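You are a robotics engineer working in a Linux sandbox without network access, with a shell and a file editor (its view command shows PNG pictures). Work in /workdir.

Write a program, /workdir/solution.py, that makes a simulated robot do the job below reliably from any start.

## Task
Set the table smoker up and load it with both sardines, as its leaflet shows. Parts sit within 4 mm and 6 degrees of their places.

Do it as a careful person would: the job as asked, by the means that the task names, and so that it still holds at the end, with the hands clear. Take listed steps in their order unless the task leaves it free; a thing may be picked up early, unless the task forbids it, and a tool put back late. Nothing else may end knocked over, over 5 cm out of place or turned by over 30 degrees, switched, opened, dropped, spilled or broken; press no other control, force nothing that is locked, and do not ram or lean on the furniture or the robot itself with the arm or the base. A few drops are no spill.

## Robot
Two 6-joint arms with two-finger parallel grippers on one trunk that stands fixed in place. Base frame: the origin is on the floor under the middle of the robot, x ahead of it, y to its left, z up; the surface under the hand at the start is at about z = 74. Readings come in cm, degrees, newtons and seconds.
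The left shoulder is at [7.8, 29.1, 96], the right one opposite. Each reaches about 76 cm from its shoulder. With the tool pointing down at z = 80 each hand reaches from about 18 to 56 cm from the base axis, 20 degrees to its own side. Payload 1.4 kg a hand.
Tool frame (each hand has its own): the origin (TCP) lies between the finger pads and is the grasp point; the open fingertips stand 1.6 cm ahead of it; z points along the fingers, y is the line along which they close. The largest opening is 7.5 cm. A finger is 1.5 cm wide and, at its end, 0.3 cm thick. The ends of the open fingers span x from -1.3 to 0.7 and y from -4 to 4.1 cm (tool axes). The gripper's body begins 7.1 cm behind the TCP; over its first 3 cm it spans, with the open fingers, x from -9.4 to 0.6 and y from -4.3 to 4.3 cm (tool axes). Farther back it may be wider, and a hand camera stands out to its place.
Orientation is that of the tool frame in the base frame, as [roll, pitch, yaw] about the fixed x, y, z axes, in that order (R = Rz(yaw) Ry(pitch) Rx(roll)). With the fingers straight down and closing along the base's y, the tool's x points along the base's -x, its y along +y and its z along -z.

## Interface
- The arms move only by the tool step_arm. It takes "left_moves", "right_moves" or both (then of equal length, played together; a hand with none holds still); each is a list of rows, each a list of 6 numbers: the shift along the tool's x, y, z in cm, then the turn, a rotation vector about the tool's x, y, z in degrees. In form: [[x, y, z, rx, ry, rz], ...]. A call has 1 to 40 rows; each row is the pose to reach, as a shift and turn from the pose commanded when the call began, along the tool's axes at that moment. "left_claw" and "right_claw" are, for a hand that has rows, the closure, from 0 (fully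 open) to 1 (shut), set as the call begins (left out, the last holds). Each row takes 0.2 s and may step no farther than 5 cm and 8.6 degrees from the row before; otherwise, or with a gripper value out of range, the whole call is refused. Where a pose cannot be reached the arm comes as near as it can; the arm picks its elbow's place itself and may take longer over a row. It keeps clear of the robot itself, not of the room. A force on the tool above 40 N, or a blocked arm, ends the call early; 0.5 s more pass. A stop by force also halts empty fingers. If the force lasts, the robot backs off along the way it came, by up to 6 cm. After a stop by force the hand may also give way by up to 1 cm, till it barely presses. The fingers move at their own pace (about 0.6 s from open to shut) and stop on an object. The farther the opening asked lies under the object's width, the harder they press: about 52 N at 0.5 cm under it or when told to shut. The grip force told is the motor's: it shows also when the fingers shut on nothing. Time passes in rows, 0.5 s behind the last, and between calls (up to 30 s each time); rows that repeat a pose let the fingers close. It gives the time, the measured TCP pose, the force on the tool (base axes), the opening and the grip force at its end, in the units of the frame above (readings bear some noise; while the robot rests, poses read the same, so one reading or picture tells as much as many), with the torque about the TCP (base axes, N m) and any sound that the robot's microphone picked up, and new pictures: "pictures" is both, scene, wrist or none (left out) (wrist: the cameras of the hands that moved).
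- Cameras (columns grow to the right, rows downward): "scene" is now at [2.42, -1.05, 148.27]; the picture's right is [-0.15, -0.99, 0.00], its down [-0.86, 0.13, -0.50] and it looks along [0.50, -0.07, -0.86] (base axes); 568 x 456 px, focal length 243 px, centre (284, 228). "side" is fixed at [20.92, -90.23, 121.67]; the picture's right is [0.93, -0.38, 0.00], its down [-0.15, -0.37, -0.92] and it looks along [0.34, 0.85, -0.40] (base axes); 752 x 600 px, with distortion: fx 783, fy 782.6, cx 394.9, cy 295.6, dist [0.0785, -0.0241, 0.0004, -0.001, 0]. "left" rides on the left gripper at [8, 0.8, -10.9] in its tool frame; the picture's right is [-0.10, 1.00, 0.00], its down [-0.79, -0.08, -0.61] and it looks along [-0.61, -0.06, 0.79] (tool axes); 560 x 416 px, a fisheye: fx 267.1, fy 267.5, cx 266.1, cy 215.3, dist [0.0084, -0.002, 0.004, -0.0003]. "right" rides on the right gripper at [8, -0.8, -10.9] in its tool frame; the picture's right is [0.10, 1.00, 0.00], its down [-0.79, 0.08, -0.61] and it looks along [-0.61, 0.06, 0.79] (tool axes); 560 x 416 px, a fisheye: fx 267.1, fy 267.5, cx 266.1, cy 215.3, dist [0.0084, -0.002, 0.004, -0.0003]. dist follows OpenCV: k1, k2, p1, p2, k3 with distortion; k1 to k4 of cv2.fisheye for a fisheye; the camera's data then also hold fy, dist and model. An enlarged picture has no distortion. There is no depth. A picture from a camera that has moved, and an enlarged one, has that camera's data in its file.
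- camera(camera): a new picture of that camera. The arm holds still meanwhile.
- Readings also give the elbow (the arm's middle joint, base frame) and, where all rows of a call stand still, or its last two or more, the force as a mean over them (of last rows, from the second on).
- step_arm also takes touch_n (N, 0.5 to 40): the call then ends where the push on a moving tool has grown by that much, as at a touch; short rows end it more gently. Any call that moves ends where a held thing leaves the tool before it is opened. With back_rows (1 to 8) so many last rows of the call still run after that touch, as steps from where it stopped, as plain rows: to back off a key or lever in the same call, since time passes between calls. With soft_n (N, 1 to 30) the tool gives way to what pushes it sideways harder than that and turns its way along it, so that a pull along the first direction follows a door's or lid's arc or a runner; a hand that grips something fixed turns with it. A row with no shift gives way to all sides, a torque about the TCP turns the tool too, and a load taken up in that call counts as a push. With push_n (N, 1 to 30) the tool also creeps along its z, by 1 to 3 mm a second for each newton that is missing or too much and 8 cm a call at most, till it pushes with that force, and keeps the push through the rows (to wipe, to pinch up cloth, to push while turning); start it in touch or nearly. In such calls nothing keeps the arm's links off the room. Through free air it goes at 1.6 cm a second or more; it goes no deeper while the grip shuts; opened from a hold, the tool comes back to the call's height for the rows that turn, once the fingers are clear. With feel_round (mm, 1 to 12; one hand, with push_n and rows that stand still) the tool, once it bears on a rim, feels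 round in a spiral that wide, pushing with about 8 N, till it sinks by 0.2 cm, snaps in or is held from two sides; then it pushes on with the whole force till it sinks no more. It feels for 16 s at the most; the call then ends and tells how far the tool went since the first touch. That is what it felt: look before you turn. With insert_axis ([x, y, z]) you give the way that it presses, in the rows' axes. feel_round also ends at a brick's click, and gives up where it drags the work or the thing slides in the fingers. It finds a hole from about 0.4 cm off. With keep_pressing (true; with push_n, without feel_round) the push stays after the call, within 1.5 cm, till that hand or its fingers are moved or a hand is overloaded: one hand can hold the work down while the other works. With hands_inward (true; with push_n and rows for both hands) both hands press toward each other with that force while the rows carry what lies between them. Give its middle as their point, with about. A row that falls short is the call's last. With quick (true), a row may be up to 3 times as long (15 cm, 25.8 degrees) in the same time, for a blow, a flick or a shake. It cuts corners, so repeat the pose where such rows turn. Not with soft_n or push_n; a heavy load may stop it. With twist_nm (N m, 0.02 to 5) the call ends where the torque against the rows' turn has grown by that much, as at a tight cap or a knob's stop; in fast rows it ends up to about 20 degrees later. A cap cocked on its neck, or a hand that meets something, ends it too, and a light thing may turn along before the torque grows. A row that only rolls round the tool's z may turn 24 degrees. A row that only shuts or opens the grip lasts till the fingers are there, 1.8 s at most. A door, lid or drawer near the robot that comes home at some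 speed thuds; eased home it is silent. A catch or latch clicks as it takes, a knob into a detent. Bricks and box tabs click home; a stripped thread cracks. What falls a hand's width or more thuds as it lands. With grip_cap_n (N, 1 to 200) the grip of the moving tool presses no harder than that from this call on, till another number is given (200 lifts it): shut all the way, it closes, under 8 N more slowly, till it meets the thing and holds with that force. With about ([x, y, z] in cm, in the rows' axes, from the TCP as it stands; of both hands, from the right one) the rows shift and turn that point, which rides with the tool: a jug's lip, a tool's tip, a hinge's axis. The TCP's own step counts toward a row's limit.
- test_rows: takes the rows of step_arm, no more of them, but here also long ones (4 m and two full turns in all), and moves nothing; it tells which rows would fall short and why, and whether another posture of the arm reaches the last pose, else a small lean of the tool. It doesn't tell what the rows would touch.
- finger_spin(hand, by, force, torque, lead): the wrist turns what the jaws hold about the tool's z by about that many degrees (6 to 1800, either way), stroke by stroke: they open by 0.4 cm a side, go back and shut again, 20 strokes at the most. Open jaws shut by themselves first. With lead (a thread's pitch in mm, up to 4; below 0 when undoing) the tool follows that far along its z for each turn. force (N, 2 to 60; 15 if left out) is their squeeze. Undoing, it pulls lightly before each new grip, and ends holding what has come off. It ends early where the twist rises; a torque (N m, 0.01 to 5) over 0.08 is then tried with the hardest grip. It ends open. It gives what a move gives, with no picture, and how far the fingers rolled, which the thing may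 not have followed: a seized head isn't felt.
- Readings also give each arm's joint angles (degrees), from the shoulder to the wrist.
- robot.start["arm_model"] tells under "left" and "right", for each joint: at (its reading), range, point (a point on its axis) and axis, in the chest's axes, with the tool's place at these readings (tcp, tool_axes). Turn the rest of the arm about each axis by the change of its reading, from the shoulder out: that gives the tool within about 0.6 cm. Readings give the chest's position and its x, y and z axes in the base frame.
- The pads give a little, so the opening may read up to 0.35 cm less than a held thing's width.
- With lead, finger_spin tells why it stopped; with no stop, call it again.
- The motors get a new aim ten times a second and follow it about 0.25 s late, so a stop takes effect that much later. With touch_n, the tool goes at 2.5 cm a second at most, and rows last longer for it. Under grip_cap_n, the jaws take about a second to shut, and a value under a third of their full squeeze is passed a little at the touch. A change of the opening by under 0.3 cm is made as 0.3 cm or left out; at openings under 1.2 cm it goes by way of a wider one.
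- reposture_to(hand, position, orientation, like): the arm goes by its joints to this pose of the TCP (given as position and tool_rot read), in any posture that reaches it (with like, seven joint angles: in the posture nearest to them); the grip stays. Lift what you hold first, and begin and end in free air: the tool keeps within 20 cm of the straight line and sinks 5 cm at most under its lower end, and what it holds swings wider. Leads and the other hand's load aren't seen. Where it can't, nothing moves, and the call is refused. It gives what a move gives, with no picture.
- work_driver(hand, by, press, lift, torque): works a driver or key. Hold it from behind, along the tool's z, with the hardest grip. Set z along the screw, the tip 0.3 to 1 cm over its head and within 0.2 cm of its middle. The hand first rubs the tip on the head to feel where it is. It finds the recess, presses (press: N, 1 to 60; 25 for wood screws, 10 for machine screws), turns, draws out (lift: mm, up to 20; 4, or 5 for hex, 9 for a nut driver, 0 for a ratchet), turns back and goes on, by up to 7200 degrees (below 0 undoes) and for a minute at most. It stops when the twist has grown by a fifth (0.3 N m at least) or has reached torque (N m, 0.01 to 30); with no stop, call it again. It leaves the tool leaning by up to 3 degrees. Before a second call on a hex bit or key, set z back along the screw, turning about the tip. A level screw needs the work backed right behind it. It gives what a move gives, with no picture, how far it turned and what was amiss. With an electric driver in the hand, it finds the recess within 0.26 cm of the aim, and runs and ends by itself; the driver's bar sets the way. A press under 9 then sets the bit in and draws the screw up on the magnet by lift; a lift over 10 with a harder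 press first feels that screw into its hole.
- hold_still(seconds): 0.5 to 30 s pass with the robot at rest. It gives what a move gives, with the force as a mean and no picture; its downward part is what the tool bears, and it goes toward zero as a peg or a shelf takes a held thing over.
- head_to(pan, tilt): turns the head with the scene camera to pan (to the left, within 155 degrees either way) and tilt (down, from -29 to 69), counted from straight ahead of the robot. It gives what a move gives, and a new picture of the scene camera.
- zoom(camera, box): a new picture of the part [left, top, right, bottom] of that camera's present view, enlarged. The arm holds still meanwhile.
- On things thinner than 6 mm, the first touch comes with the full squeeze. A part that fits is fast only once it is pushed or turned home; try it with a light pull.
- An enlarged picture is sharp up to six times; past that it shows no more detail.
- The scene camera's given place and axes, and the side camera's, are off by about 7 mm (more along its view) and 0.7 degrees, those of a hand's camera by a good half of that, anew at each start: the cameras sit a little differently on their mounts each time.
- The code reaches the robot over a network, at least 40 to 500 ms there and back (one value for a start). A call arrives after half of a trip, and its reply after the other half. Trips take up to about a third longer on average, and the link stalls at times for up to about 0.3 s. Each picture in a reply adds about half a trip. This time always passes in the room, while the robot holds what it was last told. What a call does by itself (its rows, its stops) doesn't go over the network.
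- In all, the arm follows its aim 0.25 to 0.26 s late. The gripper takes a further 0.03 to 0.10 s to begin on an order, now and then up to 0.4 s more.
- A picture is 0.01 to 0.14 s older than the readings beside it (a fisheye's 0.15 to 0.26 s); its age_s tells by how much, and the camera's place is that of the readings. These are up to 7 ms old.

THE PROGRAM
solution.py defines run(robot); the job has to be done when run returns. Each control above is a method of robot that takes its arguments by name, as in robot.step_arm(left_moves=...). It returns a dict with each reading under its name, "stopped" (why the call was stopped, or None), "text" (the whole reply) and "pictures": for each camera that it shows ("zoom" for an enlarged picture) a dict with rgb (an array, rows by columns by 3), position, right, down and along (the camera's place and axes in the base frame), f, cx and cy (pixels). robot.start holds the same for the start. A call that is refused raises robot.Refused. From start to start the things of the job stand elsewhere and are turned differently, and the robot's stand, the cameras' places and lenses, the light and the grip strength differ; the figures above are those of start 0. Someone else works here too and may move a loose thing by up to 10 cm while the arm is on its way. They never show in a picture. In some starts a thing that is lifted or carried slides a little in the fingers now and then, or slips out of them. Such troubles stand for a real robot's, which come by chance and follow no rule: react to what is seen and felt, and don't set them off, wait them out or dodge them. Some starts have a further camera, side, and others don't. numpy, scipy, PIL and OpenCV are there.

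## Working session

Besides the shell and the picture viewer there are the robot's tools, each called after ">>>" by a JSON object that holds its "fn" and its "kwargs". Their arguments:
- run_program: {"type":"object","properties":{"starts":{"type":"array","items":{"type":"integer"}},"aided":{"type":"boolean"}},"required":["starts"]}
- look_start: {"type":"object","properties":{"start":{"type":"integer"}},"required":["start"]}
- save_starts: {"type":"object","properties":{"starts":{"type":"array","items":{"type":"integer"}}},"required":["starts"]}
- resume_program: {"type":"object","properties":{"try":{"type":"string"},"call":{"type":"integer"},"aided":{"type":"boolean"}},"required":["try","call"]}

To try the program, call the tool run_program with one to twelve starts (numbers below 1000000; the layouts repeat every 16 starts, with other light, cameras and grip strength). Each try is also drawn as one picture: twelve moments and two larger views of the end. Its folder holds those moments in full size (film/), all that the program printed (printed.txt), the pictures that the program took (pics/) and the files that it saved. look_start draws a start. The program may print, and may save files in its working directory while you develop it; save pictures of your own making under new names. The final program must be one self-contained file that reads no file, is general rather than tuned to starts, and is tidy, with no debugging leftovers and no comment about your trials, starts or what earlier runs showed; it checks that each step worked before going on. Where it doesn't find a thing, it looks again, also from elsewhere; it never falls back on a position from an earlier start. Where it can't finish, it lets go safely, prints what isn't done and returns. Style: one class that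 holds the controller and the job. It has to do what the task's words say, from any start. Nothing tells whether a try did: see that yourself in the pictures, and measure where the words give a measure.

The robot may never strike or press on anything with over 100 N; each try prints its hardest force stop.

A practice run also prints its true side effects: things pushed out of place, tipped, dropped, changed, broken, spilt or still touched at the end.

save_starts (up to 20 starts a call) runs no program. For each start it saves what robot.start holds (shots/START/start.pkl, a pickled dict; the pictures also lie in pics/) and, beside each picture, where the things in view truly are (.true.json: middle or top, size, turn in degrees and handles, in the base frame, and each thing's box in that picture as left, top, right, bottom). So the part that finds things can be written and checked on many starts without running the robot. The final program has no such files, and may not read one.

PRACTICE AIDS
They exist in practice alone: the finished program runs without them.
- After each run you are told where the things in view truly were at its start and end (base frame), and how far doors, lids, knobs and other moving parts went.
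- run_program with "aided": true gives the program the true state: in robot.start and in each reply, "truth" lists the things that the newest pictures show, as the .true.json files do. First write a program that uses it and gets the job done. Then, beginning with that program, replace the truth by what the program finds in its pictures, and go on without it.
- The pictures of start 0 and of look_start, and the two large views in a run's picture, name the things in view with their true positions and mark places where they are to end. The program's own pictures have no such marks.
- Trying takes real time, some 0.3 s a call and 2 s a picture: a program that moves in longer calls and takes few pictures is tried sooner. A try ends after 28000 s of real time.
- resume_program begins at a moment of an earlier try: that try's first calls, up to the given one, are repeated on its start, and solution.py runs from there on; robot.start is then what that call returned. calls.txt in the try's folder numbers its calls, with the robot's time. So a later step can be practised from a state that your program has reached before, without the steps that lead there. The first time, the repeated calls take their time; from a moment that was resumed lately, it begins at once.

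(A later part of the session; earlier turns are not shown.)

```bash
cd /workdir; sed -n 1,370p src/p5_job.py
```

```text
# ---------------------------------------------------------------- the job

PARTS = ('stand', 'pan', 'lid', 'plate', 'burner', 'tray', 'sardine 1', 'sardine 2', 'rack', 'cup')
LEAST_SHARE = {'stand': .55, 'pan': .55, 'lid': .8, 'plate': .8, 'burner': .72, 'tray': .75, 'sardine': .68, 'rack': .6, 'cup': .65}
SQUEEZE = {'sardine': 4, 'cup': 14}
TALLEST, HOVER, TRAY_FLOOR = 8, 1, .4
HALVES = [(19, 74, -8, 46), (19, 74, -48, 8)]
LOOKOUTS = [(hand, tool((x, side * y, 97), 180, lean), (x - 14, x + 20, side * y - 24, side * y + 24))
            for hand, side in zip(HANDS, (1, -1)) for x, y, lean in ((38, 20, 0), (50, 18, 20))]
PARKED = {'left': tool((28, 38, 97)), 'right': tool((28, -38, 97))}
WEIGHT = {'stand': 11, 'burner': 1.2, 'pan': 4.5, 'cup': .3, 'plate': 2.3, 'rack': 1, 'sardine': .3, 'lid': 4}
GIVE = np.degrees(.01) / np.array([80, 80, 80, 10, 10, 10])  # degrees that a joint yields to one N cm
SAG, FRICTION = np.array([0, -.2, -.1, 0, 0, 0]), np.array([.38, 1.45, .95, .85, .8, .58])
STICTION = np.array([.08, .2, .28, .2, .1, .1])
JOINT_RANGE = np.array([[-140, -20, 19, -87.5, -87.5, -117.5], [140, 110, 170, 87.5, 87.5, 117.5]])
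FINGERTIPS = np.array([(.1, 0, 1.2), (-2, 0, 1.2), (.1, 1.5, 1.2), (.1, -1.5, 1.2), (.1, 0, -.5)])
ROUNDS, MOST_TROUBLES = 50, 20
Hold = namedtuple('Hold', 'name hand grasp origin')


class SmokerJob:
    """Keeps a Kalman filter over the poses of cameras, hands and parts, steers the soft arms by it, and does the job.
    A RuntimeError ends an attempt at a step; the step is then planned anew from what the cameras show."""

    def __init__(self, robot):
        self.robot = robot
        self.parent, self.local, self.given = {}, {}, {}
        frames = ('scene', 'left', 'right', 'left camera', 'right camera') + PARTS
        self.slot = {name: slice(6 * index, 6 * index + 6) for index, name in enumerate(frames)}
        self.covariance = np.zeros((6 * len(frames),) * 2)
        self.opening, self.command, self.lag, self.lag_covariance = {}, {}, {}, {}
        self.unsure, self.lost = set(), set(PARTS)
        self.done, self.flips, self.shunned, self.placings = [], [0, 180], [], dict.fromkeys(STEPS, 0)
        self.hold = self.scene = self.ground = None
        self.note(robot.start)
        self.put('scene', None, EYE, spread((.7, .7, 1.2), .8))
        for hand in HANDS:
            self.put(hand, None, EYE, spread(.6, 3))
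            self.put(hand + ' camera', hand, EYE, spread(.35, .4))
            self.given[hand + ' camera'] = inv(self.given[hand]) @ camera_pose(robot.start['pictures'][hand])
            self.command[hand] = self.given[hand]
            self.lag[hand] = np.c_[SAG, FRICTION]
            self.lag_covariance[hand] = np.array([np.diag([.6, .2 * friction]) ** 2 for friction in FRICTION])

    # ------------------------------------------------------------ where things are

    def put(self, name, parent, T, covariance):
        """Starts a frame afresh at T in its parent (None: the room)."""
        self.parent[name], self.local[name] = parent, T
        self.covariance[self.slot[name]] = self.covariance[:, self.slot[name]] = 0
        self.doubt(name, covariance)

    def doubt(self, name, covariance):
        self.covariance[self.slot[name], self.slot[name]] += covariance

    def base(self, name):
        return self.world(self.parent[name]) @ self.given.get(name, EYE)

    def world(self, name):
        return EYE if name is None else self.base(name) @ self.local[name]

    def layout(self):
        return {name: self.world(name) for name in PARTS if name in self.local}

    def chain(self, name):
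        """A frame and all that it rides on."""
        return [] if name is None else [name] + self.chain(self.parent.get(name))

    def holder(self, name):
        return next((link for link in self.chain(name) if link in HANDS), None)

    def group(self, name):
        """The parts that ride on a frame, with the frame itself if it is a part."""
        return [part for part in self.layout() if name in self.chain(part)]

    def relative(self, viewer, name):
        """A frame's pose as seen from another, and how nudges of all frames act on it."""
        T, effect = self.world(name), np.zeros((6, len(self.covariance)))
        for sign, frame in ((1, name), (-1, viewer)):
            for link in self.chain(frame):
                effect[:, self.slot[link]] += sign * lever(T[:3, 3] - self.world(link)[:3, 3]) @ both(self.base(link))
        return inv(self.world(viewer)) @ T, both(self.world(viewer)).T @ effect

    def uncertainty(self, viewer, name):
        effect = self.relative(viewer, name)[1]
        return effect @ self.covariance @ effect.T

    def learn(self, viewer, name, information, pull):
        """Takes in evidence on the nudge of a frame's pose as seen from another."""
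        effect = self.relative(viewer, name)[1]
        gain = self.covariance @ effect.T @ np.linalg.inv(np.eye(6) + information @ effect @ self.covariance @ effect.T)
        for frame in self.local:
            self.local[frame] = nudge(self.local[frame], gain[self.slot[frame]] @ pull)
        self.covariance -= gain @ information @ effect @ self.covariance
        self.covariance = (self.covariance + self.covariance.T) / 2

    def lay_flat(self, name, level):
        """Takes in that a part lies flat at this level in its parent."""
        T = self.local[name]
        information = np.diag([0, 0, 1 / .02, 1 / .002, 1 / .002, 0]) ** 2
        self.learn(self.parent[name], name, information, information @ between(T, flat(*T[:2, 3], level, heading(T))))

    def leeway(self, name):
        """How a part may have moved unnoticed, as a covariance in its parent."""
        if name in HANDS:
            return spread(.3, .6)
        if self.parent[name] in HANDS:
            arm = lever(self.local[name][:3, 3])
            roll, swivel = 2 if kind(name) == 'sardine' else .3, .3 if self.opening[self.parent[name]] < 1 else 1.5
            return arm @ spread((.3, .02, .3), (roll, 3, swivel)) @ arm.T
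        if name in self.unsure or (kind(name) == 'sardine' and name not in self.done):
            return spread((.3, .3, .3), (3, 3, 2 * (kind(name) not in ROUND)))
        play = .2 if self.parent[name] else 1
        return spread((.4 * play, .4 * play, 0), (0, 0, 3 * play * (kind(name) not in ROUND)))

    # ------------------------------------------------------------ looking

    def note(self, reply):
        for hand in HANDS:
            if hand + '_position' in reply:
                T = pose(reply[hand + '_position'], Rotation.from_euler('xyz', reply[hand + '_tool_rot'], degrees=True).as_matrix())
                if hand in self.local:
                    step = between(self.given[hand], T)
                    way, angle = np.linalg.norm(step[:3]), np.degrees(np.linalg.norm(step[3:]))
                    moved = min(1., 5 * way)
                    self.doubt(hand, spread(.05 * moved + .012 * way + .004 * angle, .15 * moved + .025 * way + .015 * angle))
                    for name in self.layout():
                        if self.parent[name] == hand:
                            self.doubt(name, .002 * moved * self.leeway(name))
                self.given[hand], self.opening[hand] = T, reply[hand + '_opening']
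        return reply

    def observe(self, camera, picture, focus):
        """Fits all that a picture shows. Gives for each part in view how well it fits, 1 being enough. Those in focus
        are also searched for where they may have been moved to, and are noted as lost or as found."""
        eye, hand, edges = inv(self.world(camera)), camera.split()[0], with_edges(picture)
        shown = [name for name, T in self.layout().items() if in_view(picture, apply(eye @ T, SKELETON[kind(name)])).mean() > .15]
        shown.sort(key=lambda name: np.linalg.norm((eye @ self.world(name))[:3, 3]) + 50 * (name in focus) + 50 * (name in self.unsure))
        held = [name for name in shown if self.holder(name)]
        standing, shares = [name for name in shown if name not in held], {}
        if hand in HANDS:
            for name in held:
                shares[name] = self.fit(camera, edges, [name], [name] * (name in focus))
            if held:
                cover = [apply(self.relative(camera, name)[0], SKELETON[kind(name)]) for name in held]
                edges = with_edges(picture, np.vstack(cover))
            else:
                self.sight_fingers(hand, edges)
            steady = [name for name in standing if name not in self.unsure]
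            if len(steady) > 1:
                self.fit(camera, edges, steady, [hand])
        for name in standing:
            shares[name] = self.fit(camera, edges, [name], [name] * (name in focus))
        if hand not in HANDS:
            for name in held:
                shares[name] = self.fit(camera, edges, [name], [self.holder(name), name] * (name in focus))
        shares = {name: share / LEAST_SHARE[kind(name)] for name, share in shares.items() if share is not None}
        self.lost |= {name for name in focus if shares.get(name, 1) < .65}
        self.lost -= {name for name in focus if shares.get(name, 0) > 1}
        return shares

    def fit(self, camera, picture, members, suspects):
        """Fits parts to a picture as one body and takes in the result. If they fit much better with the suspect
        frames shifted, those are taken to have moved. Gives the share of edges found, or None if too few show."""
        name, eye = members[0], inv(self.world(camera))
        blockers = [(gripper_shape(self.opening[hand]), eye @ self.world(hand), .15 if camera.startswith(hand) else .5) for hand in HANDS]
        blockers += [(SHAPES[kind(other)], eye @ T, .08) for other, T in self.layout().items() if other not in members]
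        shapes = [(SHAPES[kind(member)], self.relative(name, member)[0]) for member in members]
        T, effect = self.relative(camera, name)
        expected, least = effect @ self.covariance @ effect.T + spread(.05, .3), min(LEAST_SHARE[kind(member)] for member in members)
        found, moved = match(picture, shapes, T, expected, blockers), 0
        if found.count < 30:
            return None
        if suspects and found.count > 70:
            leeway = sum(effect[:, self.slot[frame]] @ self.leeway(frame) @ effect[:, self.slot[frame]].T for frame in suspects)
            for scale, margin in ((1, .08), (12, .15)):
                if found.share < least or (scale == 1 and len(members) == 1):
                    looser = match(picture, shapes, T, expected + scale * leeway, blockers)
                    if looser.score > found.score + margin and looser.count > .8 * found.count and looser.share > .9 * least:
                        found, moved = looser, scale
        if found.share > .75 * least:
            for frame in suspects:
                self.doubt(frame, moved * self.leeway(frame))
            floor = spread(.12, .5) if len(members) > 1 else spread((.03, .03, .3), .25) if camera == 'scene' else spread(.02, .12)
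            self.learn(camera, name, *tempered(found, floor))
        return found.share if found.count > 60 else None

    def sight_fingers(self, hand, picture):
        camera = hand + ' camera'
        found = match(picture, [(fingers_shape(self.opening[hand]), EYE)], self.relative(camera, hand)[0], self.uncertainty(camera, hand))
        if found.share > .5:
            self.learn(camera, hand, *tempered(found, spread(.05, .5)))

    def look(self, hand, *focus):
        return self.observe(hand + ' camera', self.robot.camera(camera=hand)['pictures'][hand], focus)

    def enlarge(self, points):
        """A picture of these points of the room from the scene camera."""
        pixels = project(self.scene, apply(inv(self.world('scene')), points))
        size = np.array(self.scene['rgb'].shape[1::-1])
        low, high = np.clip(pixels.min(0), 0, size - 30), np.clip(pixels.max(0) + 1, 30, size)
        return self.robot.zoom(camera='scene', box=[int(edge) for edge in np.r_[low, high]])['pictures']['zoom']

    def close_up(self, parts):
        points = np.vstack([apply(T, SKELETON[kind(name)]) for name, T in parts])
        return self.enlarge(np.vstack([points + shift for shift in mirrored([(3, 3, 0)])]))

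    def inspect(self, *focus):
        """Looks at these parts closely with the scene camera."""
        return self.observe('scene', self.close_up([(name, self.world(name)) for name in focus]), focus)

    def overview(self, region):
        return self.enlarge([(x, y, TABLE) for x in region[:2] for y in region[2:]])

    def viewpoints(self):
        """A camera and its pictures of regions of the table: first from the head, then from the free hands."""
        yield 'scene', [(self.overview(region), region) for region in HALVES]
        for hand, place, region in LOOKOUTS:
            if not self.group(hand):
                self.park(HANDS[hand == 'left'])
                self.travel(hand, place)
                picture = self.robot.camera(camera=hand)['pictures'][hand]
                self.observe(hand + ' camera', picture, [])
                yield hand + ' camera', [(picture, region)]

    def find(self):
        """Searches the table for the lost parts, each with what it bears."""
        for camera, pictures in self.viewpoints():
            eye = self.world(camera)
            views = [(with_edges(picture), *from_above(picture, eye, region), region) for picture, region in pictures]
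            for name in PARTS:
                if name in self.lost and not self.holder(name):
                    self.choose(name, camera, eye, views)
            if all(map(self.holder, self.lost)):
                return
        raise RuntimeError('not found: ' + ', '.join(sorted(self.lost)))

    def underneath(self, T, *ignored):
        """The parts that are known to stand where T is."""
        return {name for name, place in self.layout().items() if not (self.holder(name) or name in self.lost or name in ignored)
                and (np.abs(apply(inv(place), T[:3, 3])[:2]) < HALF_SIZE[kind(name)] + .5).all()}

    def choose(self, name, camera, eye, views):
        """Takes the best place for a part that these views offer, if a closer look bears it out."""
        what, found = kind(name), []
        group = {part: self.relative(name, part)[0] for part in self.group(name)} or {name: EYE}
        before = self.parent.get(name), self.local.get(name)
        members = [(SHAPES[kind(part)], T) for part, T in group.items()]
        loose = spread((.5, .5, .05), (.3, .3, 3 * (what not in ROUND)))
        for picture, view, above, region in views:
            for T in candidates(view, above, region, what, members, TABLE, 6):
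                fitted = match(picture, members, inv(eye) @ T, turned(loose + spread(.3, .3), inv(eye)))
                found.append((fitted.share, self.world(camera) @ fitted.pose, picture))
        for share, T, picture in sorted(found, key=lambda entry: -entry[0]):
            covered = self.underneath(T, *group)
            on_tray = what == 'sardine' and covered == {'tray'}
            if share < LEAST_SHARE[what] - .1 or (covered and not on_tray):
                continue
            eye, level = self.world(camera), TABLE + TRAY_FLOOR * on_tray
            T = flat(*(T[:2, 3] + (eye[:2, 3] - T[:2, 3]) * (level - T[2, 3]) / (eye[2, 3] - T[2, 3])), level, heading(T))
            if len(group) > 1 and abs(heading(inv(self.world(name)) @ T)) > 90:
                T = T @ flat(yaw=180)
            picture = self.close_up([(name, T)]) if camera == 'scene' else picture
            if what == 'sardine':
                edges, wide = with_edges(picture), turned(4 * loose, inv(eye))
                fits = [match(edges, members, inv(eye) @ T @ flat(yaw=flip), wide) for flip in (0, 180)]
                T = eye @ max(fits, key=lambda fit: fit.score).pose
            self.put(name, None, flat(*T[:2, 3], level, heading(T)), spread((.7, .7, .03), (.1, .1, 3 * (what not in ROUND))))
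            self.unsure.discard(name)
            if max(self.observe(camera, picture, [name]).get(part, 0) for part in group) > 1:
                self.lost -= set(group)
                return
            if before[1] is None:
                del self.local[name], self.parent[name]
            else:
                self.put(name, *before, loose)

    # ------------------------------------------------------------ moving

    def sag(self, hand, q):
        """How far the joints yield to the load at these angles."""
        if self.hold is None or self.parent[self.hold.name] != hand:
            return np.zeros(6)
        heights = [(forward(hand, q + step) @ self.local[self.hold.name])[2, 3] for step in np.vstack([np.zeros(6), np.eye(6)])]
        return -WEIGHT[kind(self.hold.name)] * GIVE * np.degrees(np.array(heights[1:]) - heights[0])

    def drive(self, hand, route):
        """Leads the joints along a route of readings. Each joint's aim is set beyond its goal by its sag and its
        friction, and both are learnt from where the moves end."""
        start, aim = joints(hand, self.given[hand])[:6], joints(hand, self.command[hand])[:6]
        lag, aims, way, last = self.lag[hand], [], np.zeros(6), start.copy()
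        for q in route:
            moving = np.abs(q - last) > .03
            way[moving], last[moving] = np.sign(q - last)[moving], q[moving]
            aim = np.where((way != 0) | (len(route) > 6), q - self.sag(hand, q) + lag[:, 0] + way * lag[:, 1], aim)
            aims.append(aim)
        self.send(hand, aims)
        end = joints(hand, self.given[hand])[:6]
        far, short = np.abs(end - start)[1:4].sum(), aim - end + self.sag(hand, end)
        for j, covariance in enumerate(self.lag_covariance[hand]):
            covariance += np.diag([.05 + (.012 if j in (1, 2, 3) else .004) * far, .01 + .002 * far]) ** 2
            if way[j]:
                seen = np.array([1, way[j]])
                gain = covariance @ seen / (seen @ covariance @ seen + STICTION[j] ** 2)
                lag[j] += gain * (short[j] - seen @ lag[j])
                covariance -= np.outer(gain, seen @ covariance)
        lag[:, 1] = np.clip(lag[:, 1], .55 * FRICTION, 1.6 * FRICTION)

    def send(self, hand, aims):
        """Commands these joint angles one after another, in rows short enough."""
        poses = [self.command[hand]]
        for aim in aims:
            start, step = poses[-1], between(poses[-1], forward(hand, np.clip(aim, *JOINT_RANGE)))
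            count = int(max(np.linalg.norm(step[:3]) / 4.5, np.degrees(np.linalg.norm(step[3:])) / 8)) + 1
            poses += [nudge(start, step * (index + 1) / count) for index in range(count)]
        poses = poses[1:] + poses[-1:]
        for first in range(0, len(poses), 40):
            steps = [between(EYE, inv(self.command[hand]) @ T) for T in poses[first:first + 40]]
            rows = [[float(value) for value in np.r_[step[:3], np.degrees(step[3:])]] for step in steps]
            reply = self.note(self.robot.step_arm(**{hand + '_moves': rows}))
            self.command[hand] = poses[first:first + 40][-1]
            if reply['stopped']:
                self.command[hand] = self.given[hand]
                self.lag_covariance[hand][:, 0, 0] += 1
                if 'left the tool' in reply['stopped'] and self.group(hand):
                    self.drop()
                raise RuntimeError(f"the {hand} hand was stopped: {reply['stopped']}")

    def grip(self, hand, opening, squeeze=200):
        rows = [[0.] * 6] * (10 if squeeze < 200 else 4)
        closure = float(np.clip(1 - opening / 7.5, 0, 1))
        self.note(self.robot.step_arm(**{hand + '_moves': rows, hand + '_claw': closure}, grip_cap_n=squeeze))

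    def move(self, hand, *goals, pace=2.0):
        """Takes the true tool through these poses, easing in and out of each."""
        route, start = [], self.world(hand)
        for goal in goals:
            route += [within_reach(hand, T @ inv(self.local[hand])) for T in eased(start, goal, pace)]
            start = goal
        self.drive(hand, route)

    def travel(self, hand, goal):
        """Goes up, across just high enough to clear everything, and down to goal."""
        start, load = self.world(hand), self.group(hand)
        points = np.vstack([hull(self.opening[hand])] + [apply(inv(start) @ self.world(name), SKELETON[kind(name)]) for name in load])
        across = np.array(eased(flat(z=-start[2, 3]) @ start, flat(z=-goal[2, 3]) @ goal, 2))
        swept, things = apply(across, points), others(self.layout(), *load)
        strays = [apply(self.world(part), SKELETON[kind(part)])[:, 2].max() - TABLE for name in self.lost - set(load) for part in self.group(name)]
        unknown = max(strays + [TALLEST])
        if load and not strays:
            unknown *= (swept[..., :2] @ self.ground[:, :2].T + self.ground[:, 2])[..., self.ground[:, 0] > -.5].max(-1) > 2
        berth = 2.2 + 2 * np.sqrt(self.uncertainty(None, hand)[2, 2])
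        height = max(min(start[2, 3], goal[2, 3]), TABLE + berth - (swept[..., 2] - unknown).min())
        while room(swept + [0, 0, height], things).min() < berth:
            height += .5
        self.move(hand, *(flat(z=max(0, height - T[2, 3])) @ T for T in (start, goal)), goal, pace=2.0 if load else 3.0)

    def park(self, hand):
        """Takes a hand out of the way. The last bit goes by reposture_to, after which its command is known for sure."""
        if self.command[hand] is not PARKED[hand]:
            if self.scene is not None:
                self.travel(hand, PARKED[hand])
            orientation = Rotation.from_matrix(PARKED[hand][:3, :3]).as_euler('xyz', degrees=True)
            self.note(self.robot.reposture_to(hand=hand, position=PARKED[hand][:3, 3].tolist(), orientation=orientation.tolist()))
            self.command[hand], self.lag[hand][:, 0] = PARKED[hand], SAG

    def miss(self, frame, points, goal):
        """How far points of a frame are from where they would be with the frame at goal."""
```

```bash
cd /workdir; sed -n 371,710p src/p5_job.py
```

```text
        return apply(goal, points) - apply(self.world(frame), points)

    def is_near(self, frame, points, goal, sideways, upright=np.inf):
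        shifts = self.miss(frame, points, goal)
        return np.linalg.norm(shifts[:, :2], axis=1).max() < sideways and abs(shifts[:, 2].mean()) < upright and np.ptp(shifts[:, 2]) < 2.6 * upright

    def trim(self, frame, points, goal, upright_weight):
        """Shifts points of a hand or its load toward goal by a small step, turning only joints that are worth their stiction."""
        hand, shifts, weights = self.holder(frame), self.miss(frame, points, goal), np.array([1, 1, upright_weight])
        riding = apply(inv(self.given[hand]) @ self.world(frame), points)
        q = joints(hand, self.given[hand])[:6]
        places = [apply(forward(hand, q + step), riding) for step in np.vstack([np.zeros(6), .01 * np.eye(6)])]
        slope = np.stack([((place - places[0]) * weights).ravel() / .01 for place in places[1:]], 1)
        slope, wanted = np.vstack([slope, .04 * np.eye(6)]), np.r_[(shifts * weights).ravel(), np.zeros(6)]
        plans = []
        for used in map(np.array, itertools.product((False, True), repeat=6)):
            if used.any():
                step = np.zeros(6)
                step[used] = np.linalg.lstsq(slope[:, used], wanted, rcond=None)[0]
                plans.append((((slope @ step - wanted) ** 2).sum() + .5 * ((slope * STICTION)[:, used] ** 2).sum(), step))
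        step = min(plans, key=lambda plan: plan[0])[1]
        self.drive(hand, [q + step * share for share in (.3, .7, 1)])

    def steer(self, frame, points, goal, watch, sideways):
        """Brings points of a hand or its load to goal() by the arm's readings, till watch() no longer shows a miss."""
        for _ in range(3):
            for _ in range(7):
                if self.is_near(frame, points, goal(), sideways, .3):
                    break
                self.trim(frame, points, goal(), sideways / .3)
            watch()
            if self.is_near(frame, points, goal(), 1.3 * sideways, .4):
                return

    def lower(self, frame, points, above, level, sideways):
        """Lowers points of a hand or its load bit by bit to above(level), keeping them in line. Ends early on contact."""
        hand = self.holder(frame)
        aim, waited, lag = np.inf, 0, self.lag[hand].copy()
        while True:
            height = -self.miss(frame, points, above(0))[:, 2].mean()
            in_line = self.is_near(frame, points, above(0), sideways) or waited == 2
            if height < aim + .25:
                lag = self.lag[hand].copy()
            if height < level + .15 or (in_line and height > aim + .7):
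                self.lag[hand] = lag
                return height
            if in_line or aim == np.inf:
                aim = min(aim, height)
                aim -= np.clip(aim - level, .3, .6) * in_line
            waited = (waited + 1) * (not in_line)
            self.trim(frame, points, above(aim), .6)

    # ------------------------------------------------------------ handling

    def pick(self, name, hand, grasp):
        """Shuts the hand on a part, watching all the way down that the part stays where it was."""
        what, planned = kind(name), self.world(name)

        def above(height):
            return flat(z=height) @ self.world(name) @ grasp.pose

        def watch():
            self.look(hand, name)
            if name in self.lost or np.linalg.norm(self.miss(name, SKELETON[what], planned), axis=1).max() > 3:
                raise RuntimeError(f'the {name} is not where it was')

        wide = min(grasp.opening + 1, 7.5)
        opening = wide if room(apply(above(0), hull(wide)), others(self.layout(), name)).min() > .1 else grasp.opening
        top = 2 * (grasp.centre[2] - (grasp.pose @ [.1, 0, 1.6, 1])[2])
        self.travel(hand, above(7))
        self.grip(hand, opening)
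        watch()
        self.move(hand, above(top + 1.3), pace=1.2)
        watch()
        for _ in range(3):
            self.steer(hand, FINGERTIPS, lambda: above(top + .8), watch, .2)
            if self.lower(hand, FINGERTIPS, above, .05, .22) < .45:
                break
        else:
            raise RuntimeError(f'the fingers do not get round the {name}')
        watch()
        self.hold = Hold(name, hand, grasp, self.world(name))
        self.grip(hand, 0, SQUEEZE.get(what, 200))
        if not self.is_gripping():
            raise RuntimeError(f'the fingers shut to {self.opening[hand]} cm on the {name}')

    def is_gripping(self):
        width = self.hold.grasp.width
        return max(width - .7, .1) < self.opening[self.hold.hand] < width + .4

    def lift(self, name, hand, grasp, height=3.5):
        """Picks a part and takes it up; between the pads it is squared up."""
        self.pick(name, hand, grasp)
        step, square = between(EYE, inv(grasp.pose) @ self.relative(name, hand)[0]), grasp.width < 1
        T = inv(grasp.pose @ nudge(EYE, step * [1, 0, 1, kind(name) == 'sardine', 1, not square]))
        arm, roll = lever(T[:3, 3]), 2 if kind(name) in ('pan', 'sardine') else .7
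        self.put(name, hand, T, arm @ spread((.15, .05, .15), (roll, 2, .6 if square else 2)) @ arm.T)
        self.unsure.discard(name)
        self.lag_covariance[hand][1:5, 0, 0] += .1
        self.move(hand, flat(z=height) @ self.world(hand), pace=height / 4)
        self.watch_load()

    def watch_load(self, support=None):
        """Looks at the load and at what it is to stand on."""
        name, hand = self.hold[:2]
        self.look(hand, name, *self.chain(support))
        if name in self.lost or not self.is_gripping():
            raise RuntimeError(f'the {name} is not in the hand as it was')
        if support:
            self.inspect(name, *self.chain(support))
            self.lost.discard(name)
        if support in self.lost:
            raise RuntimeError(f'the {support} is not where it was')

    def seat(self, place, from_afar):
        """Takes the load to its place in its support, lining it up above each narrow passage on the way."""
        name, hand = self.hold[:2]
        what = kind(name)
        (support, height, entry), clearance, foot = SEATS[what], CLEARANCE[what], FOOT[what]
        gates = (entry - height, *LOWER_GATES.get(what, ()))
        bottom, deep_enough = (0, gates[-1] / 2 + .05) if gates[-1] else (.12, 1.2)

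        def above(height):
            T = flat(z=height) @ self.world(support) @ place
            return T @ flat(yaw=heading(inv(T) @ self.world(name)) * (what in ROUND and height < gates[0] + 1))

        def watch():
            self.watch_load(support)

        def top():
            return -self.miss(name, foot, above(0))[:, 2].min()

        if from_afar:
            self.travel(hand, above(gates[0] + 3) @ inv(self.local[name]))
            watch()
            self.move(hand, above(gates[0] + 1.4) @ inv(self.local[name]), pace=1)
        watch()
        for allowed in (.18, .2, .24, .3):
            ahead = [gate for gate in gates if gate < top() + .5] or gates[-1:]
            for gate, level in zip(ahead, [*np.add(ahead[1:], .7), bottom]):
                self.steer(name, foot, lambda: above(gate + .7), watch, .55 * clearance)
                if self.lower(name, foot, above, level, .65 * clearance) > level + 1:
                    break
            watch()
            if top() < deep_enough and self.is_near(name, np.zeros((1, 3)), above(0), allowed):
                break
        self.placings[name] += 1
        self.let_go(support)

    def put_down(self, goal):
        """Stands the load on the table."""
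        name, hand = self.hold[:2]
        self.travel(hand, flat(z=4) @ goal @ inv(self.local[name]))
        for height in (2, 1):
            self.look(hand, name)
            self.inspect(name)
            self.move(hand, flat(z=height) @ goal @ inv(self.local[name]), pace=1)
        self.lower(name, FOOT[kind(name)], lambda height: flat(z=height) @ goal, -.1, .4)
        self.let_go()

    def release(self):
        """Lowers the load, if there still is one, till it stands on something, and lets go."""
        hand, start = self.hold.hand, self.world(self.hold.hand)
        if self.group(hand) and self.is_gripping():
            self.lower(hand, FINGERTIPS, lambda height: flat(z=height - 8) @ start, 0, 1)
        elif self.group(hand):
            self.drop()
        self.let_go()

    def drop(self):
        """Takes the load to have slipped out and fallen."""
        name = self.hold.name
        T = fallen(kind(name), self.world(name), others(self.layout(), *self.group(name)))
        self.put(name, None, T, spread((1, 1, .4), 4))
        self.unsure.add(name)
        self.lost.add(name)

    def let_go(self, support=None):
        """Opens the hand, draws it up clear of the part and looks how that lies."""
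        (name, hand, grasp, _), self.hold = self.hold, None
        if self.parent[name] == hand:
            self.put(name, support, self.relative(support, name)[0], self.uncertainty(support, name) + spread(.12, 1.2))
        self.unsure.add(name)
        self.grip(hand, min(max(grasp.opening, self.opening[hand] + .6), 7.5))
        self.lag_covariance[hand][1:5, 0, 0] += .1
        self.move(hand, flat(z=2.5) @ self.world(hand), flat(z=5.5) @ self.world(hand), pace=1.2)
        self.look(hand, name)

    def can_carry_off(self):
        """Whether the load is held and nothing is in its way upward."""
        name, hand = self.hold[:2]
        swept = apply(self.world(name), SKELETON[kind(name)]) + np.arange(1, 9, .25)[:, None, None] * [0, 0, 1]
        free = room(swept, others(self.layout(), *self.group(name))).min() > .15
        return free and name != 'stand' and self.parent[name] == hand and self.is_gripping()

    # ------------------------------------------------------------ the steps

    def arrange(self):
        """One move toward a stand that the arms reach well: a slide, held by its ring just off the table, or else a
        neighbour put aside. Tells whether there was one to make."""
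        layout = self.layout()
        cost, route = best_slide(layout, self.done, self.ground, self.flips)
        neighbour = cost > CRAMPED and clearing(layout, self.done, self.ground, self.flips, cost)
        if neighbour:
            self.shift(*neighbour)
            return True
        hand, grasp, route = stroke(layout, self.done, route, self.shunned)
        if route:
            self.lift('stand', hand, grasp, HOVER)
            for goal in route:
                self.move(hand, flat(z=HOVER) @ goal @ grasp.pose, pace=.8)
                self.watch_load()
            self.lower(hand, FINGERTIPS, lambda height: flat(z=height) @ route[-1] @ grasp.pose, -.2, 1)
            self.let_go()
        return bool(route)

    def shift(self, name, plan):
        self.lift(name, plan.hand, plan.grasp)
        self.put_down(plan.goal)

    def step(self, name):
        """Takes a part to its seat, or makes a move that has to come before that."""
        layout, what = self.layout(), kind(name)
        support, loose = SEATS[what].support, self.parent[name] is None
        if name == 'sardine 1' and loose and 'sardine 2' not in self.done:
            self.flips = list(outlook(layout, self.done, layout['stand'][None], [0, 180])[1])
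        goal = seat_pose(name, layout, self.flips[0] * (what == 'sardine'))
        plan = transfer(name, layout, goal, rise(name), self.shunned)
        sideways, _, _, angle = self.offset(name)
        from_afar = sideways > 1.6 or angle > 15
        if from_afar and loose and (name == 'pan' or name == 'burner' and plan.cost > 2) and self.arrange():
            return
        if from_afar and plan.cost > DETOUR + 1:
            first = stopover(name, layout, goal, self.ground)
            if first.cost + TOLL < plan.cost:
                return self.shift(name, first)
        if not from_afar and plan.cost == np.inf:
            plan = transfer(name, {**layout, name: self.nearest_seat(name)}, goal, 0, self.shunned)
        if plan.cost == np.inf:
            raise RuntimeError(f'no hand reaches the {name} and its seat')
        self.lift(name, plan.hand, plan.grasp, 3.5 if from_afar else .5)
        self.seat(inv(layout[support]) @ plan.goal, from_afar)

    def nearest_seat(self, name):
        seats = [seat_pose(name, self.layout(), flip) for flip in (self.flips if kind(name) == 'sardine' else (0, 180))]
        return min(seats, key=lambda T: abs(heading(inv(T) @ self.world(name))))

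    def offset(self, name):
        """How far a part is from its seat: sideways, in height, in tilt and in heading."""
        T = inv(self.nearest_seat(name)) @ self.world(name)
        return np.linalg.norm(T[:2, 3]), abs(T[2, 3]), tilt(T), abs(heading(T)) * (kind(name) not in ROUND)

    def seated(self, name):
        sideways = .45 if name in self.done else min(.26 + .04 * self.placings[name], .39)
        return (np.array(self.offset(name)) < (sideways, .38, 4 + 10 * (kind(name) == 'sardine'), 4.5)).all()

    def locate(self):
        """Checks where the parts are that nothing covers, and searches for those that are not there."""
        if self.scene is None:
            self.scene = self.note(self.robot.head_to(pan=0, tilt=56))['pictures']['scene']
            self.given['scene'] = camera_pose(self.scene)
        else:
            fits = [self.observe('scene', self.overview(region), []) for region in HALVES]
            for name in filter(self.is_exposed, self.layout()):
                if name in self.lost | self.unsure or max(shares.get(name, 0) for shares in fits) < 1:
                    fit = self.inspect(*self.chain(name)).get(name)
                    if fit is not None:
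                        (self.lost.add if fit < (.7 if self.parent[name] else 1) else self.lost.discard)(name)
            self.lost = set(filter(self.is_exposed, self.lost))
        if self.lost:
            self.find()
            for hand in HANDS:
                self.park(hand)

    def is_exposed(self, name):
        covered = name in self.done and name != 'pan' and kind(name) != kind(max(self.done, key=STEPS.index))
        return not covered and not self.holder(name)

    def take_stock(self):
        """Frees the hands and takes them out of the way, looks where everything is, and judges what is done."""
        if self.hold and not self.can_carry_off():
            self.release()
        for hand in HANDS:
            self.park(hand)
        self.locate()
        if self.hold:
            name, hand, grasp, origin = self.hold
            self.put_down(resting_place(name, self.layout(), self.ground, hand, grasp._replace(pose=inv(self.local[name])), origin))
            return self.take_stock()
        if self.ground is None:
            self.ground = known_table(self.layout())
        self.done = [name for name in self.done if not self.is_exposed(name) or self.seated(name)]
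        for name in self.to_do()[:1]:
            if self.seated(name):
                support, level, _ = SEATS[kind(name)]
                if self.parent[name] != support:
                    self.put(name, support, self.relative(support, name)[0], self.uncertainty(support, name))
                self.done.append(name)
                self.settle(name, level)
        for name in self.unsure & {name for name in PARTS if self.parent[name] is None}:
            self.settle(name, TABLE + TRAY_FLOOR * ('tray' in self.underneath(self.world(name))))

    def settle(self, name, level):
        """Takes a part that was let go as lying flat at this level, if it looks so."""
        if tilt(self.local[name]) < 4 and abs(self.local[name][2, 3] - level) < .38:
            self.lay_flat(name, level)
            self.unsure.discard(name)

    def to_do(self):
        return [name for name in STEPS if name not in self.done]

    def give_up(self):
        """Puts down what is held where it came from, takes the hands away and tells what is not done."""
        actions = [lambda: self.hold and self.can_carry_off() and self.put_down(self.hold.origin), lambda: self.hold and self.release()]
        for action in actions + [lambda hand=hand: self.park(hand) for hand in HANDS]:
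            try:
                action()
            except (RuntimeError, self.robot.Refused) as trouble:
                print(trouble)
        print('Not done:', ', '.join(self.to_do()) or 'the last check')

    def run(self):
        troubles = 0
        for _ in range(ROUNDS):
            try:
                self.take_stock()
                if not self.to_do():
                    return print('The smoker is set up and loaded.')
                self.step(self.to_do()[0])
            except (RuntimeError, self.robot.Refused) as trouble:
                print(trouble)
                self.shunned += [(hand, self.world(hand)) for hand in HANDS]
                troubles += 1
                if troubles == MOST_TROUBLES:
                    break
        self.give_up()


def run(robot):
    SmokerJob(robot).run()
```

```bash
cd /workdir; cat dev/tracer.py; cat dev/tr.sh; cat dev/replay.py; cat dev/ov.py; ls runs
```

```text
"""development wrapper: logs what main.SmokerJob does into trace.txt and a tape for replay"""
import main, pickle, time, traceback, os, builtins
from main import *
np.set_printoptions(linewidth=220,suppress=True)
NAME={'smoker stand':'stand','spirit burner':'burner','smoke pan':'pan','wood chip cup':'cup','drip plate':'plate','wire rack':'rack','smoker lid':'lid','sardine tray':'tray','sardine':'sardine'}
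MID={'stand':3.7,'burner':1.8,'pan':3.9,'cup':1,'plate':1.7,'rack':1.5,'sardine':.8,'lid':1.9,'tray':.45}
def f(a,n=2): return '['+' '.join('%.*f'%(n,v) for v in np.ravel(a)).replace('0.','.') +']' if n==2 and np.abs(a).max()<9.9 else '['+' '.join('%.*f'%(n,v) for v in np.ravel(a))+']'
def six(d): return f(d[:3])+f(np.degrees(d[3:]),1)
def lean(g): return -round(np.degrees(np.arcsin(g.pose[2,0])))
def centre(s,n): return apply(s.world(n),[0,0,MID[kind(n)]])
def true_of(s,truth,n):
    c=[t for t in truth or () if NAME.get(t['name'])==kind(n)]
    if not c: return None
    t=min(c,key=lambda t:np.linalg.norm(t['centre']-centre(s,n)))
    return t if kind(n)!='sardine' or np.linalg.norm(t['centre']-centre(s,n))<4 else None
def rel_error(s,truth,a,b):
    """error of a's place relative to b, in b's axes, and of the relative yaw; true relative place"""
    A,B=true_of(s,truth,a),true_of(s,truth,b)
    if not A or not B: return None
    tr=flat(yaw=-B['yaw'])[:3,:3]@(np.array(A['centre'])-B['centre']); e=flat(yaw=-heading(s.world(b)))[:3,:3]@(centre(s,a)-centre(s,b))
    if abs((B['yaw']-heading(s.world(b))+180)%360-180)>90: tr=tr*[-1,-1,1]
    y=((heading(s.world(a))-heading(s.world(b)))-(A['yaw']-B['yaw'])+90)%180-90
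    return np.r_[e-tr,y*(kind(a) not in ROUND)],np.r_[tr[:2],tr[2]+MID[kind(b)]-MID[kind(a)]-SEATS[kind(a)].height,((A['yaw']-B['yaw']+90)%180-90)*(kind(a) not in ROUND),A.get('tilt',0)]
class Traced(SmokerJob):
    def __init__(s,robot):
        s.out=open('trace.txt','w'); s.n=0; s.t0=time.time(); s.clock=0; s.moves=[]; s.events=[]; s.truth=None; s.tape=[]; s.jumps=[]; s.inobs=False; s.trims=0; s.depth=0
        main.print=lambda *a:(s.log('TROUBLE',' '.join(map(str,a))[:90]),s.events.append((round(s.clock),' '.join(map(str,a)).replace('hand was stopped: stopped in row','').replace('the ','')[:46])))
        super().__init__(robot)
    def log(s,*a): builtins.print(*a,file=s.out,flush=True)
    def taped(s,op,*a,fn=None):
        if not s.depth: s.tape.append((op,a,dict(unsure=set(s.unsure),lost=set(s.lost),given_scene=s.given.get('scene'),known=set(s.local),done=list(s.done))))
        s.depth+=1
        try: return fn()
        finally: s.depth-=1
    def note(s,r):
        s.clock=r.get('clock',s.clock); s.reply=r; s.truth=r.get('truth',s.truth)
        odd={k:v for k,v in r.items() if 'reach' in k or 'sound' in k or 'heard' in k or 'micro' in k}
        if odd: s.log('  !!',odd)
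        return s.taped('note',{k:v for k,v in r.items() if k not in('pictures','text','truth','arm_model')},fn=lambda:SmokerJob.note(s,r))
    def put(s,name,parent,T,c):
        old=s.relative(parent,name)[0] if name in s.local and name in PARTS and not (parent and name in s.chain(parent)) else None
        s.taped('put',name,parent,T,c,old,fn=lambda:SmokerJob.put(s,name,parent,T,c))
    def lay_flat(s,*a): s.taped('lay_flat',*a,fn=lambda:SmokerJob.lay_flat(s,*a))
    def doubt(s,name,c):
        if s.inobs and np.any(c): s.jumps.append(name)
        s.taped('doubt',name,c,fn=lambda:SmokerJob.doubt(s,name,c))
    def look(s,hand,*focus):
        r=s.robot.camera(camera=hand); s.truth=r.get('truth',s.truth)
        return s.observe(hand+' camera',r['pictures'][hand],focus)
    def enlarge(s,points):
        z=s.robot.zoom
        class R:
            def zoom(_,**k):
                r=z(**k); s.truth=r.get('truth',s.truth); return r
        keep,s.robot=s.robot,R()
        try: return super().enlarge(points)
        finally: s.robot=keep
    def observe(s,camera,picture,focus):
        s.n+=1; before={n:s.world(n) for n in s.local}; s.jumps=[]; s.inobs=True
        state=pickle.dumps({k:getattr(s,k) for k in('parent','local','given','covariance','opening','unsure','done','lost')})
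        sh=s.taped('observe',camera,s.n,focus,s.truth,fn=lambda:SmokerJob.observe(s,camera,picture,focus)); s.inobs=False
        os.makedirs('obs',exist_ok=True)
        pickle.dump(dict(camera=camera,picture={k:(v if k!='rgb' else cv2.imencode('.png',v)[1]) for k,v in picture.items()},focus=focus,state=state,after={n:inv(s.world(camera))@s.world(n) for n in s.local},opening=dict(s.opening)),open('obs/%03d.pkl'%s.n,'wb'))
        h=camera.split()[0]
        txt=' '.join('%s%s%s%.0f'%(n[:3]+n[-1]*(' ' in n),'J'*(n in s.jumps),'*' if n in focus else ' ',100*v*LEAST_SHARE[kind(n)]) for n,v in sh.items() if n in focus or v<.6)
        mv=' '.join(six(between(inv(before[camera])@before[n],inv(s.world(camera))@s.world(n))) for n in focus[:1] if n in s.local)
        e=rel_error(s,s.truth,*focus[:2]) if len(focus)>=2 and h=='scene' else None
        s.log('   #%d %s %s %s'%(s.n,h[0],txt+' handJ*'*any(x in s.jumps for x in HANDS),mv),'err'+f(e[0][:3])+'%.1f'%e[0][3] if e else '')
        return sh
    def drive(s,hand,route):
        q0=joints(hand,s.given[hand])[:6]
        super().drive(hand,route)
        q1=joints(hand,s.given[hand])[:6]; e=between(forward(hand,route[-1]),s.given[hand])
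        s.moves.append(dict(hand=hand,q0=q0,route=np.array(route),q1=q1,aim=joints(hand,s.command[hand])[:6],free=not getattr(s,'low',0),load=[n for n in PARTS if n in s.local and s.parent[n]==hand],sag=s.sag(hand,q1),F=s.reply.get(hand+'_wrist_force'),lag=s.lag[hand].copy()))
        s.log('     drive' if len(route)==3 else '  move',hand[0],len(route),'dq',f(route[-1]-q0,1),'qerr',f(q1-route[-1],1),'err',f(e[:3]),'F',f(s.reply[hand+'_wrist_force'],0))
    def state(s,frame,points,goal):
        m=s.miss(frame,points,goal); return '%s side %.2f z%s'%(f(m.mean(0)[:2]),np.linalg.norm(m[:,:2],axis=1).max(),f([-m[:,2].max(),-m[:,2].min()]))
    def trim(s,frame,points,goal,w):
        s.trims+=1; super().trim(frame,points,goal,w); s.log('      ->',s.state(frame,points,goal))
    def steer(s,frame,points,goal,watch,a):
        t=s.trims; super().steer(frame,points,goal,watch,a); s.log(' steer',frame,s.trims-t,s.state(frame,points,goal()))
    def lower(s,frame,points,above,level,a):
        t=s.trims; s.low=1
        try: h=super().lower(frame,points,above,level,a)
        finally: s.low=0
        s.log(' lower',frame,'%.1f'%level,s.trims-t,s.state(frame,points,above(level)),'F',f(s.reply[s.holder(frame)+'_wrist_force'],0)); return h
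    def grip(s,hand,opening,*a):
        super().grip(hand,opening,*a); s.log('  grip',hand,'%.1f'%opening,'->',s.opening[hand],s.reply[hand+'_grip_force'])
    def pick(s,name,hand,grasp):
        s.log('PICK',name,hand,'lean',lean(grasp),f(grasp.centre,1),'side %.0f'%heading(s.world(name)@grasp.pose),'t=%.0f'%s.clock)
        return super().pick(name,hand,grasp)
    def seat(s,place,far):
        goal=s.world(SEATS[kind(s.hold.name)].support)@place
        s.log('SEAT',s.hold.name,'far' if far else 'NEAR',f(goal[:3,3],1),'strain %.1f'%strain(s.hold.hand,goal@inv(s.local[s.hold.name])))
        if not far: s.events.append((round(s.clock),'reseat '+s.hold.name))
        return super().seat(place,far)
    def put_down(s,goal):
        s.log('PUT',s.hold.name,f(goal[:3,3],1),'%.0f'%heading(goal)); s.events.append((round(s.clock),'put '+s.hold.name))
        return super().put_down(goal)
    def drop(s):
        z=s.world(s.hold.name)[2,3]; super().drop(); s.log('DROP',s.hold.name,'from %.1f'%z,f(s.world(s.hold.name)[:3,3],1))
    def arrange(s):
        a=s.world('stand'); r=super().arrange()
        if r: s.log('ARRANGED',f(a[:2,3],1),'%.0f'%heading(a),'->',f(s.world('stand')[:2,3],1),'%.0f'%heading(s.world('stand')))
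        return r
    def take_stock(s):
        super().take_stock()
        bad=[]
        for n in PARTS:
            t=true_of(s,s.truth,n)
            if t and np.linalg.norm((centre(s,n)-t['centre'])[:2])>2.5: bad.append(n)
        if bad: s.log('WRONG',bad)
    def seated(s,name):
        r=super().seated(name); e=rel_error(s,s.truth,name,SEATS[kind(name)].support)
        if (name in s.done)!=r or (not r and s.offset(name)[0]<3): s.log('SEATED' if r else 'UNSEATED',name,f(s.offset(name)),'true '+f(e[1],1)+' err'+f(e[0]) if e else '')
        return r
    def find(s):
        names=[n for n in PARTS if n in s.lost]
        try: super().find()
        finally: s.log('FOUND',' '.join('%s%s%.0f'%(n[:3],f(s.world(n)[:2,3],0),heading(s.world(n))) for n in names if n not in s.lost),'missing',s.lost or '')
def run(robot):
    j=Traced(robot)
    try: j.run()
    except Exception:
        j.log(traceback.format_exc()); print(traceback.format_exc()[-400:])
    j.log('END')
    pickle.dump(j.moves,open('moves.pkl','wb')); pickle.dump((j.tape,{h:j.given[h+' camera'] for h in HANDS}),open('tape.pkl','wb'))
    print('done',len(j.done),'looks',j.n,'real %.0f'%(time.time()-j.t0),j.events)
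#!/bin/sh
# tr.sh run level [from-pattern] [lines]; level 0: steps, 1: +steer/lower, 2: +looks/moves, 3: all
case $2 in 0) F='^[A-Z]\|^  !!';; 1) F='^[^ ]\|^ [^ ]\|^  !!\|J\*';; 2) F='^ \{0,3\}[^ ]';; *) F='.';; esac
awk -v p="${3:-FOUND}" 'index($0,p){f=1} f' /workdir/runs/$1*/trace.txt | grep "$F" | cut -c1-170 | head -${4:-90}
"""replay.py run [-v] [first last]: runs the estimator over a recorded tape"""
import sys,glob
from tracer import *
def replay(folder,verbose=False,first=0,last=9999,save=None):
    tape,cams=pickle.load(open(folder+'/tape.pkl','rb'))
    class R: start=dict(tape[0][1][0],pictures={h:dict(position=[0,0,0],right=[1,0,0],down=[0,1,0],along=[0,0,1]) for h in HANDS})
    class J(SmokerJob):
        jumps=[]; inobs=False
        def doubt(s,n,c):
            if s.inobs and np.any(c): s.jumps.append(n)
            super().doubt(n,c)
    j=J(R); errs=[]; on=first==0
    for h in HANDS: j.given[h+' camera']=cams[h]
    for op,a,x in tape[6:]:
        if not on:
            if op=='observe' and a[1]>=first:
                for k,v in pickle.loads(pickle.load(open(folder+'/obs/%03d.pkl'%a[1],'rb'))['state']).items(): setattr(j,k,v)
                on=True
            else: continue
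        j.unsure=set(x['unsure']); j.lost=set(x.get('lost',())); j.done=x.get('done',j.done)
        if x['given_scene'] is not None: j.given['scene']=x['given_scene']
        for n in set(j.local)-x['known']: del j.local[n]
        if op=='note': j.note(*a)
        elif op=='put':
            n,par,T,c,old=a
            if old is not None and n in j.local: T=j.relative(par,n)[0]@inv(old)@T
            j.put(n,par,T,c)
        elif op=='observe':
            cam,n,focus,truth=a
            if n>last: break
            p=pickle.load(open(folder+'/obs/%03d.pkl'%n,'rb'))['picture']; p['rgb']=cv2.imdecode(p['rgb'],1)
            j.jumps=[]; j.inobs=True; b=j.relative(cam,focus[0])[0]; sh=j.observe(cam,p,focus); j.inobs=False
            e=rel_error(j,truth,*focus[:2]) if len(focus)>=2 and kind(focus[0]) in SEATS else None
            if e and cam=='scene': errs.append((n,focus[0],e[0]))
            if verbose or j.jumps: print('#%d'%n,cam[0],' '.join('%s%s%.0f'%(k[:3],'*' if k in focus else ' ',100*v*LEAST_SHARE[kind(k)]) for k,v in sh.items() if k in focus or v<.6),'J'*bool(j.jumps),*j.jumps,six(between(b,j.relative(cam,focus[0])[0])),'err'+f(e[0]) if e else '')
            if save and n in save: save[n]=dict(picture=p,after={k:inv(j.world(cam))@j.world(k) for k in j.local},opening=dict(j.opening))
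        else: getattr(j,op)(*a)
    return errs
if __name__=='__main__':
    a=[x for x in sys.argv[1:] if x!='-v']; folder=glob.glob('/workdir/runs/%s*'%a[0])[0]
    errs=replay(folder,'-v' in sys.argv,*map(int,a[1:]))
    for n in PARTS:
        E=np.array([e for _,k,e in errs if k==n])
        if len(E): print(n,len(E),'mean',f(E.mean(0)),'rms',f(np.sqrt((E**2).mean(0))),'max',f(np.abs(E).max(0)))
"""ov.py run out n1 n2 ... : overlays of fitted poses on logged pictures"""
import sys,glob,pickle
from main import *
def load(run,n):
    d=pickle.load(open(glob.glob('/workdir/runs/%s*/obs/%03d.pkl'%(run,n))[0],'rb'))
    d['picture']['rgb']=cv2.imdecode(d['picture']['rgb'],1); return d
COL=[(255,0,0),(0,255,0),(0,255,255),(255,255,0),(255,0,255),(255,128,0)]
def draw(d,k=1.,raw=False):
    p=d['picture']; im=cv2.resize(p['rgb'],None,fx=k,fy=k,interpolation=cv2.INTER_CUBIC)
    A=d['after']
    if not raw:
      for i,n in enumerate(x for x in A if x in PARTS):
        bl=[(SHAPES[kind(o)],A[o],-.02) for o in A if o in PARTS and o!=n]+[(gripper_shape(d['opening'][h]),A[h],.1) for h in HANDS]
        pts=seen_edges(p,[(SHAPES[kind(n)],EYE)],A[n],bl,260)[0]
        for u,v in project(p,apply(A[n],pts)): cv2.circle(im,(int((u+.5)*k*4-2),int((v+.5)*k*4-2)),3,COL[i%6],-1,cv2.LINE_AA,2)
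    return im
if __name__=='__main__':
    run,out=sys.argv[1:3]; ims=[]; k=1.; cols=2
    for a in sys.argv[3:]:
        if a[0]=='k': k=float(a[1:]); continue
        if a[0]=='c': cols=int(a[1:]); continue
        im=draw(load(run,int(a.strip('r'))),k,'r' in a); c=np.zeros((int(456*k),int(568*k),3),np.uint8); c[:im.shape[0],:im.shape[1]]=im[:c.shape[0],:c.shape[1]]
        cv2.putText(c,a,(4,16),0,.5,(255,255,0),1); ims.append(c)
    while len(ims)%cols: ims.append(0*ims[0])
    cv2.imwrite('/workdir/v/'+out,np.vstack([np.hstack(ims[i:i+cols]) for i in range(0,len(ims),cols)])[...,::-1])
002_start0
003_start0
004_start0
005_start0
006_start0
007_start16
007_start17
007_start18
007_start19
007_start20
007_start21
007_start22
007_start23
007_start24
007_start25
007_start26
007_start27
008_start3
009_start1
009_start3
010_start1
010_start2
010_start3
010_start8
011_start0
012_start11
012_start2
```

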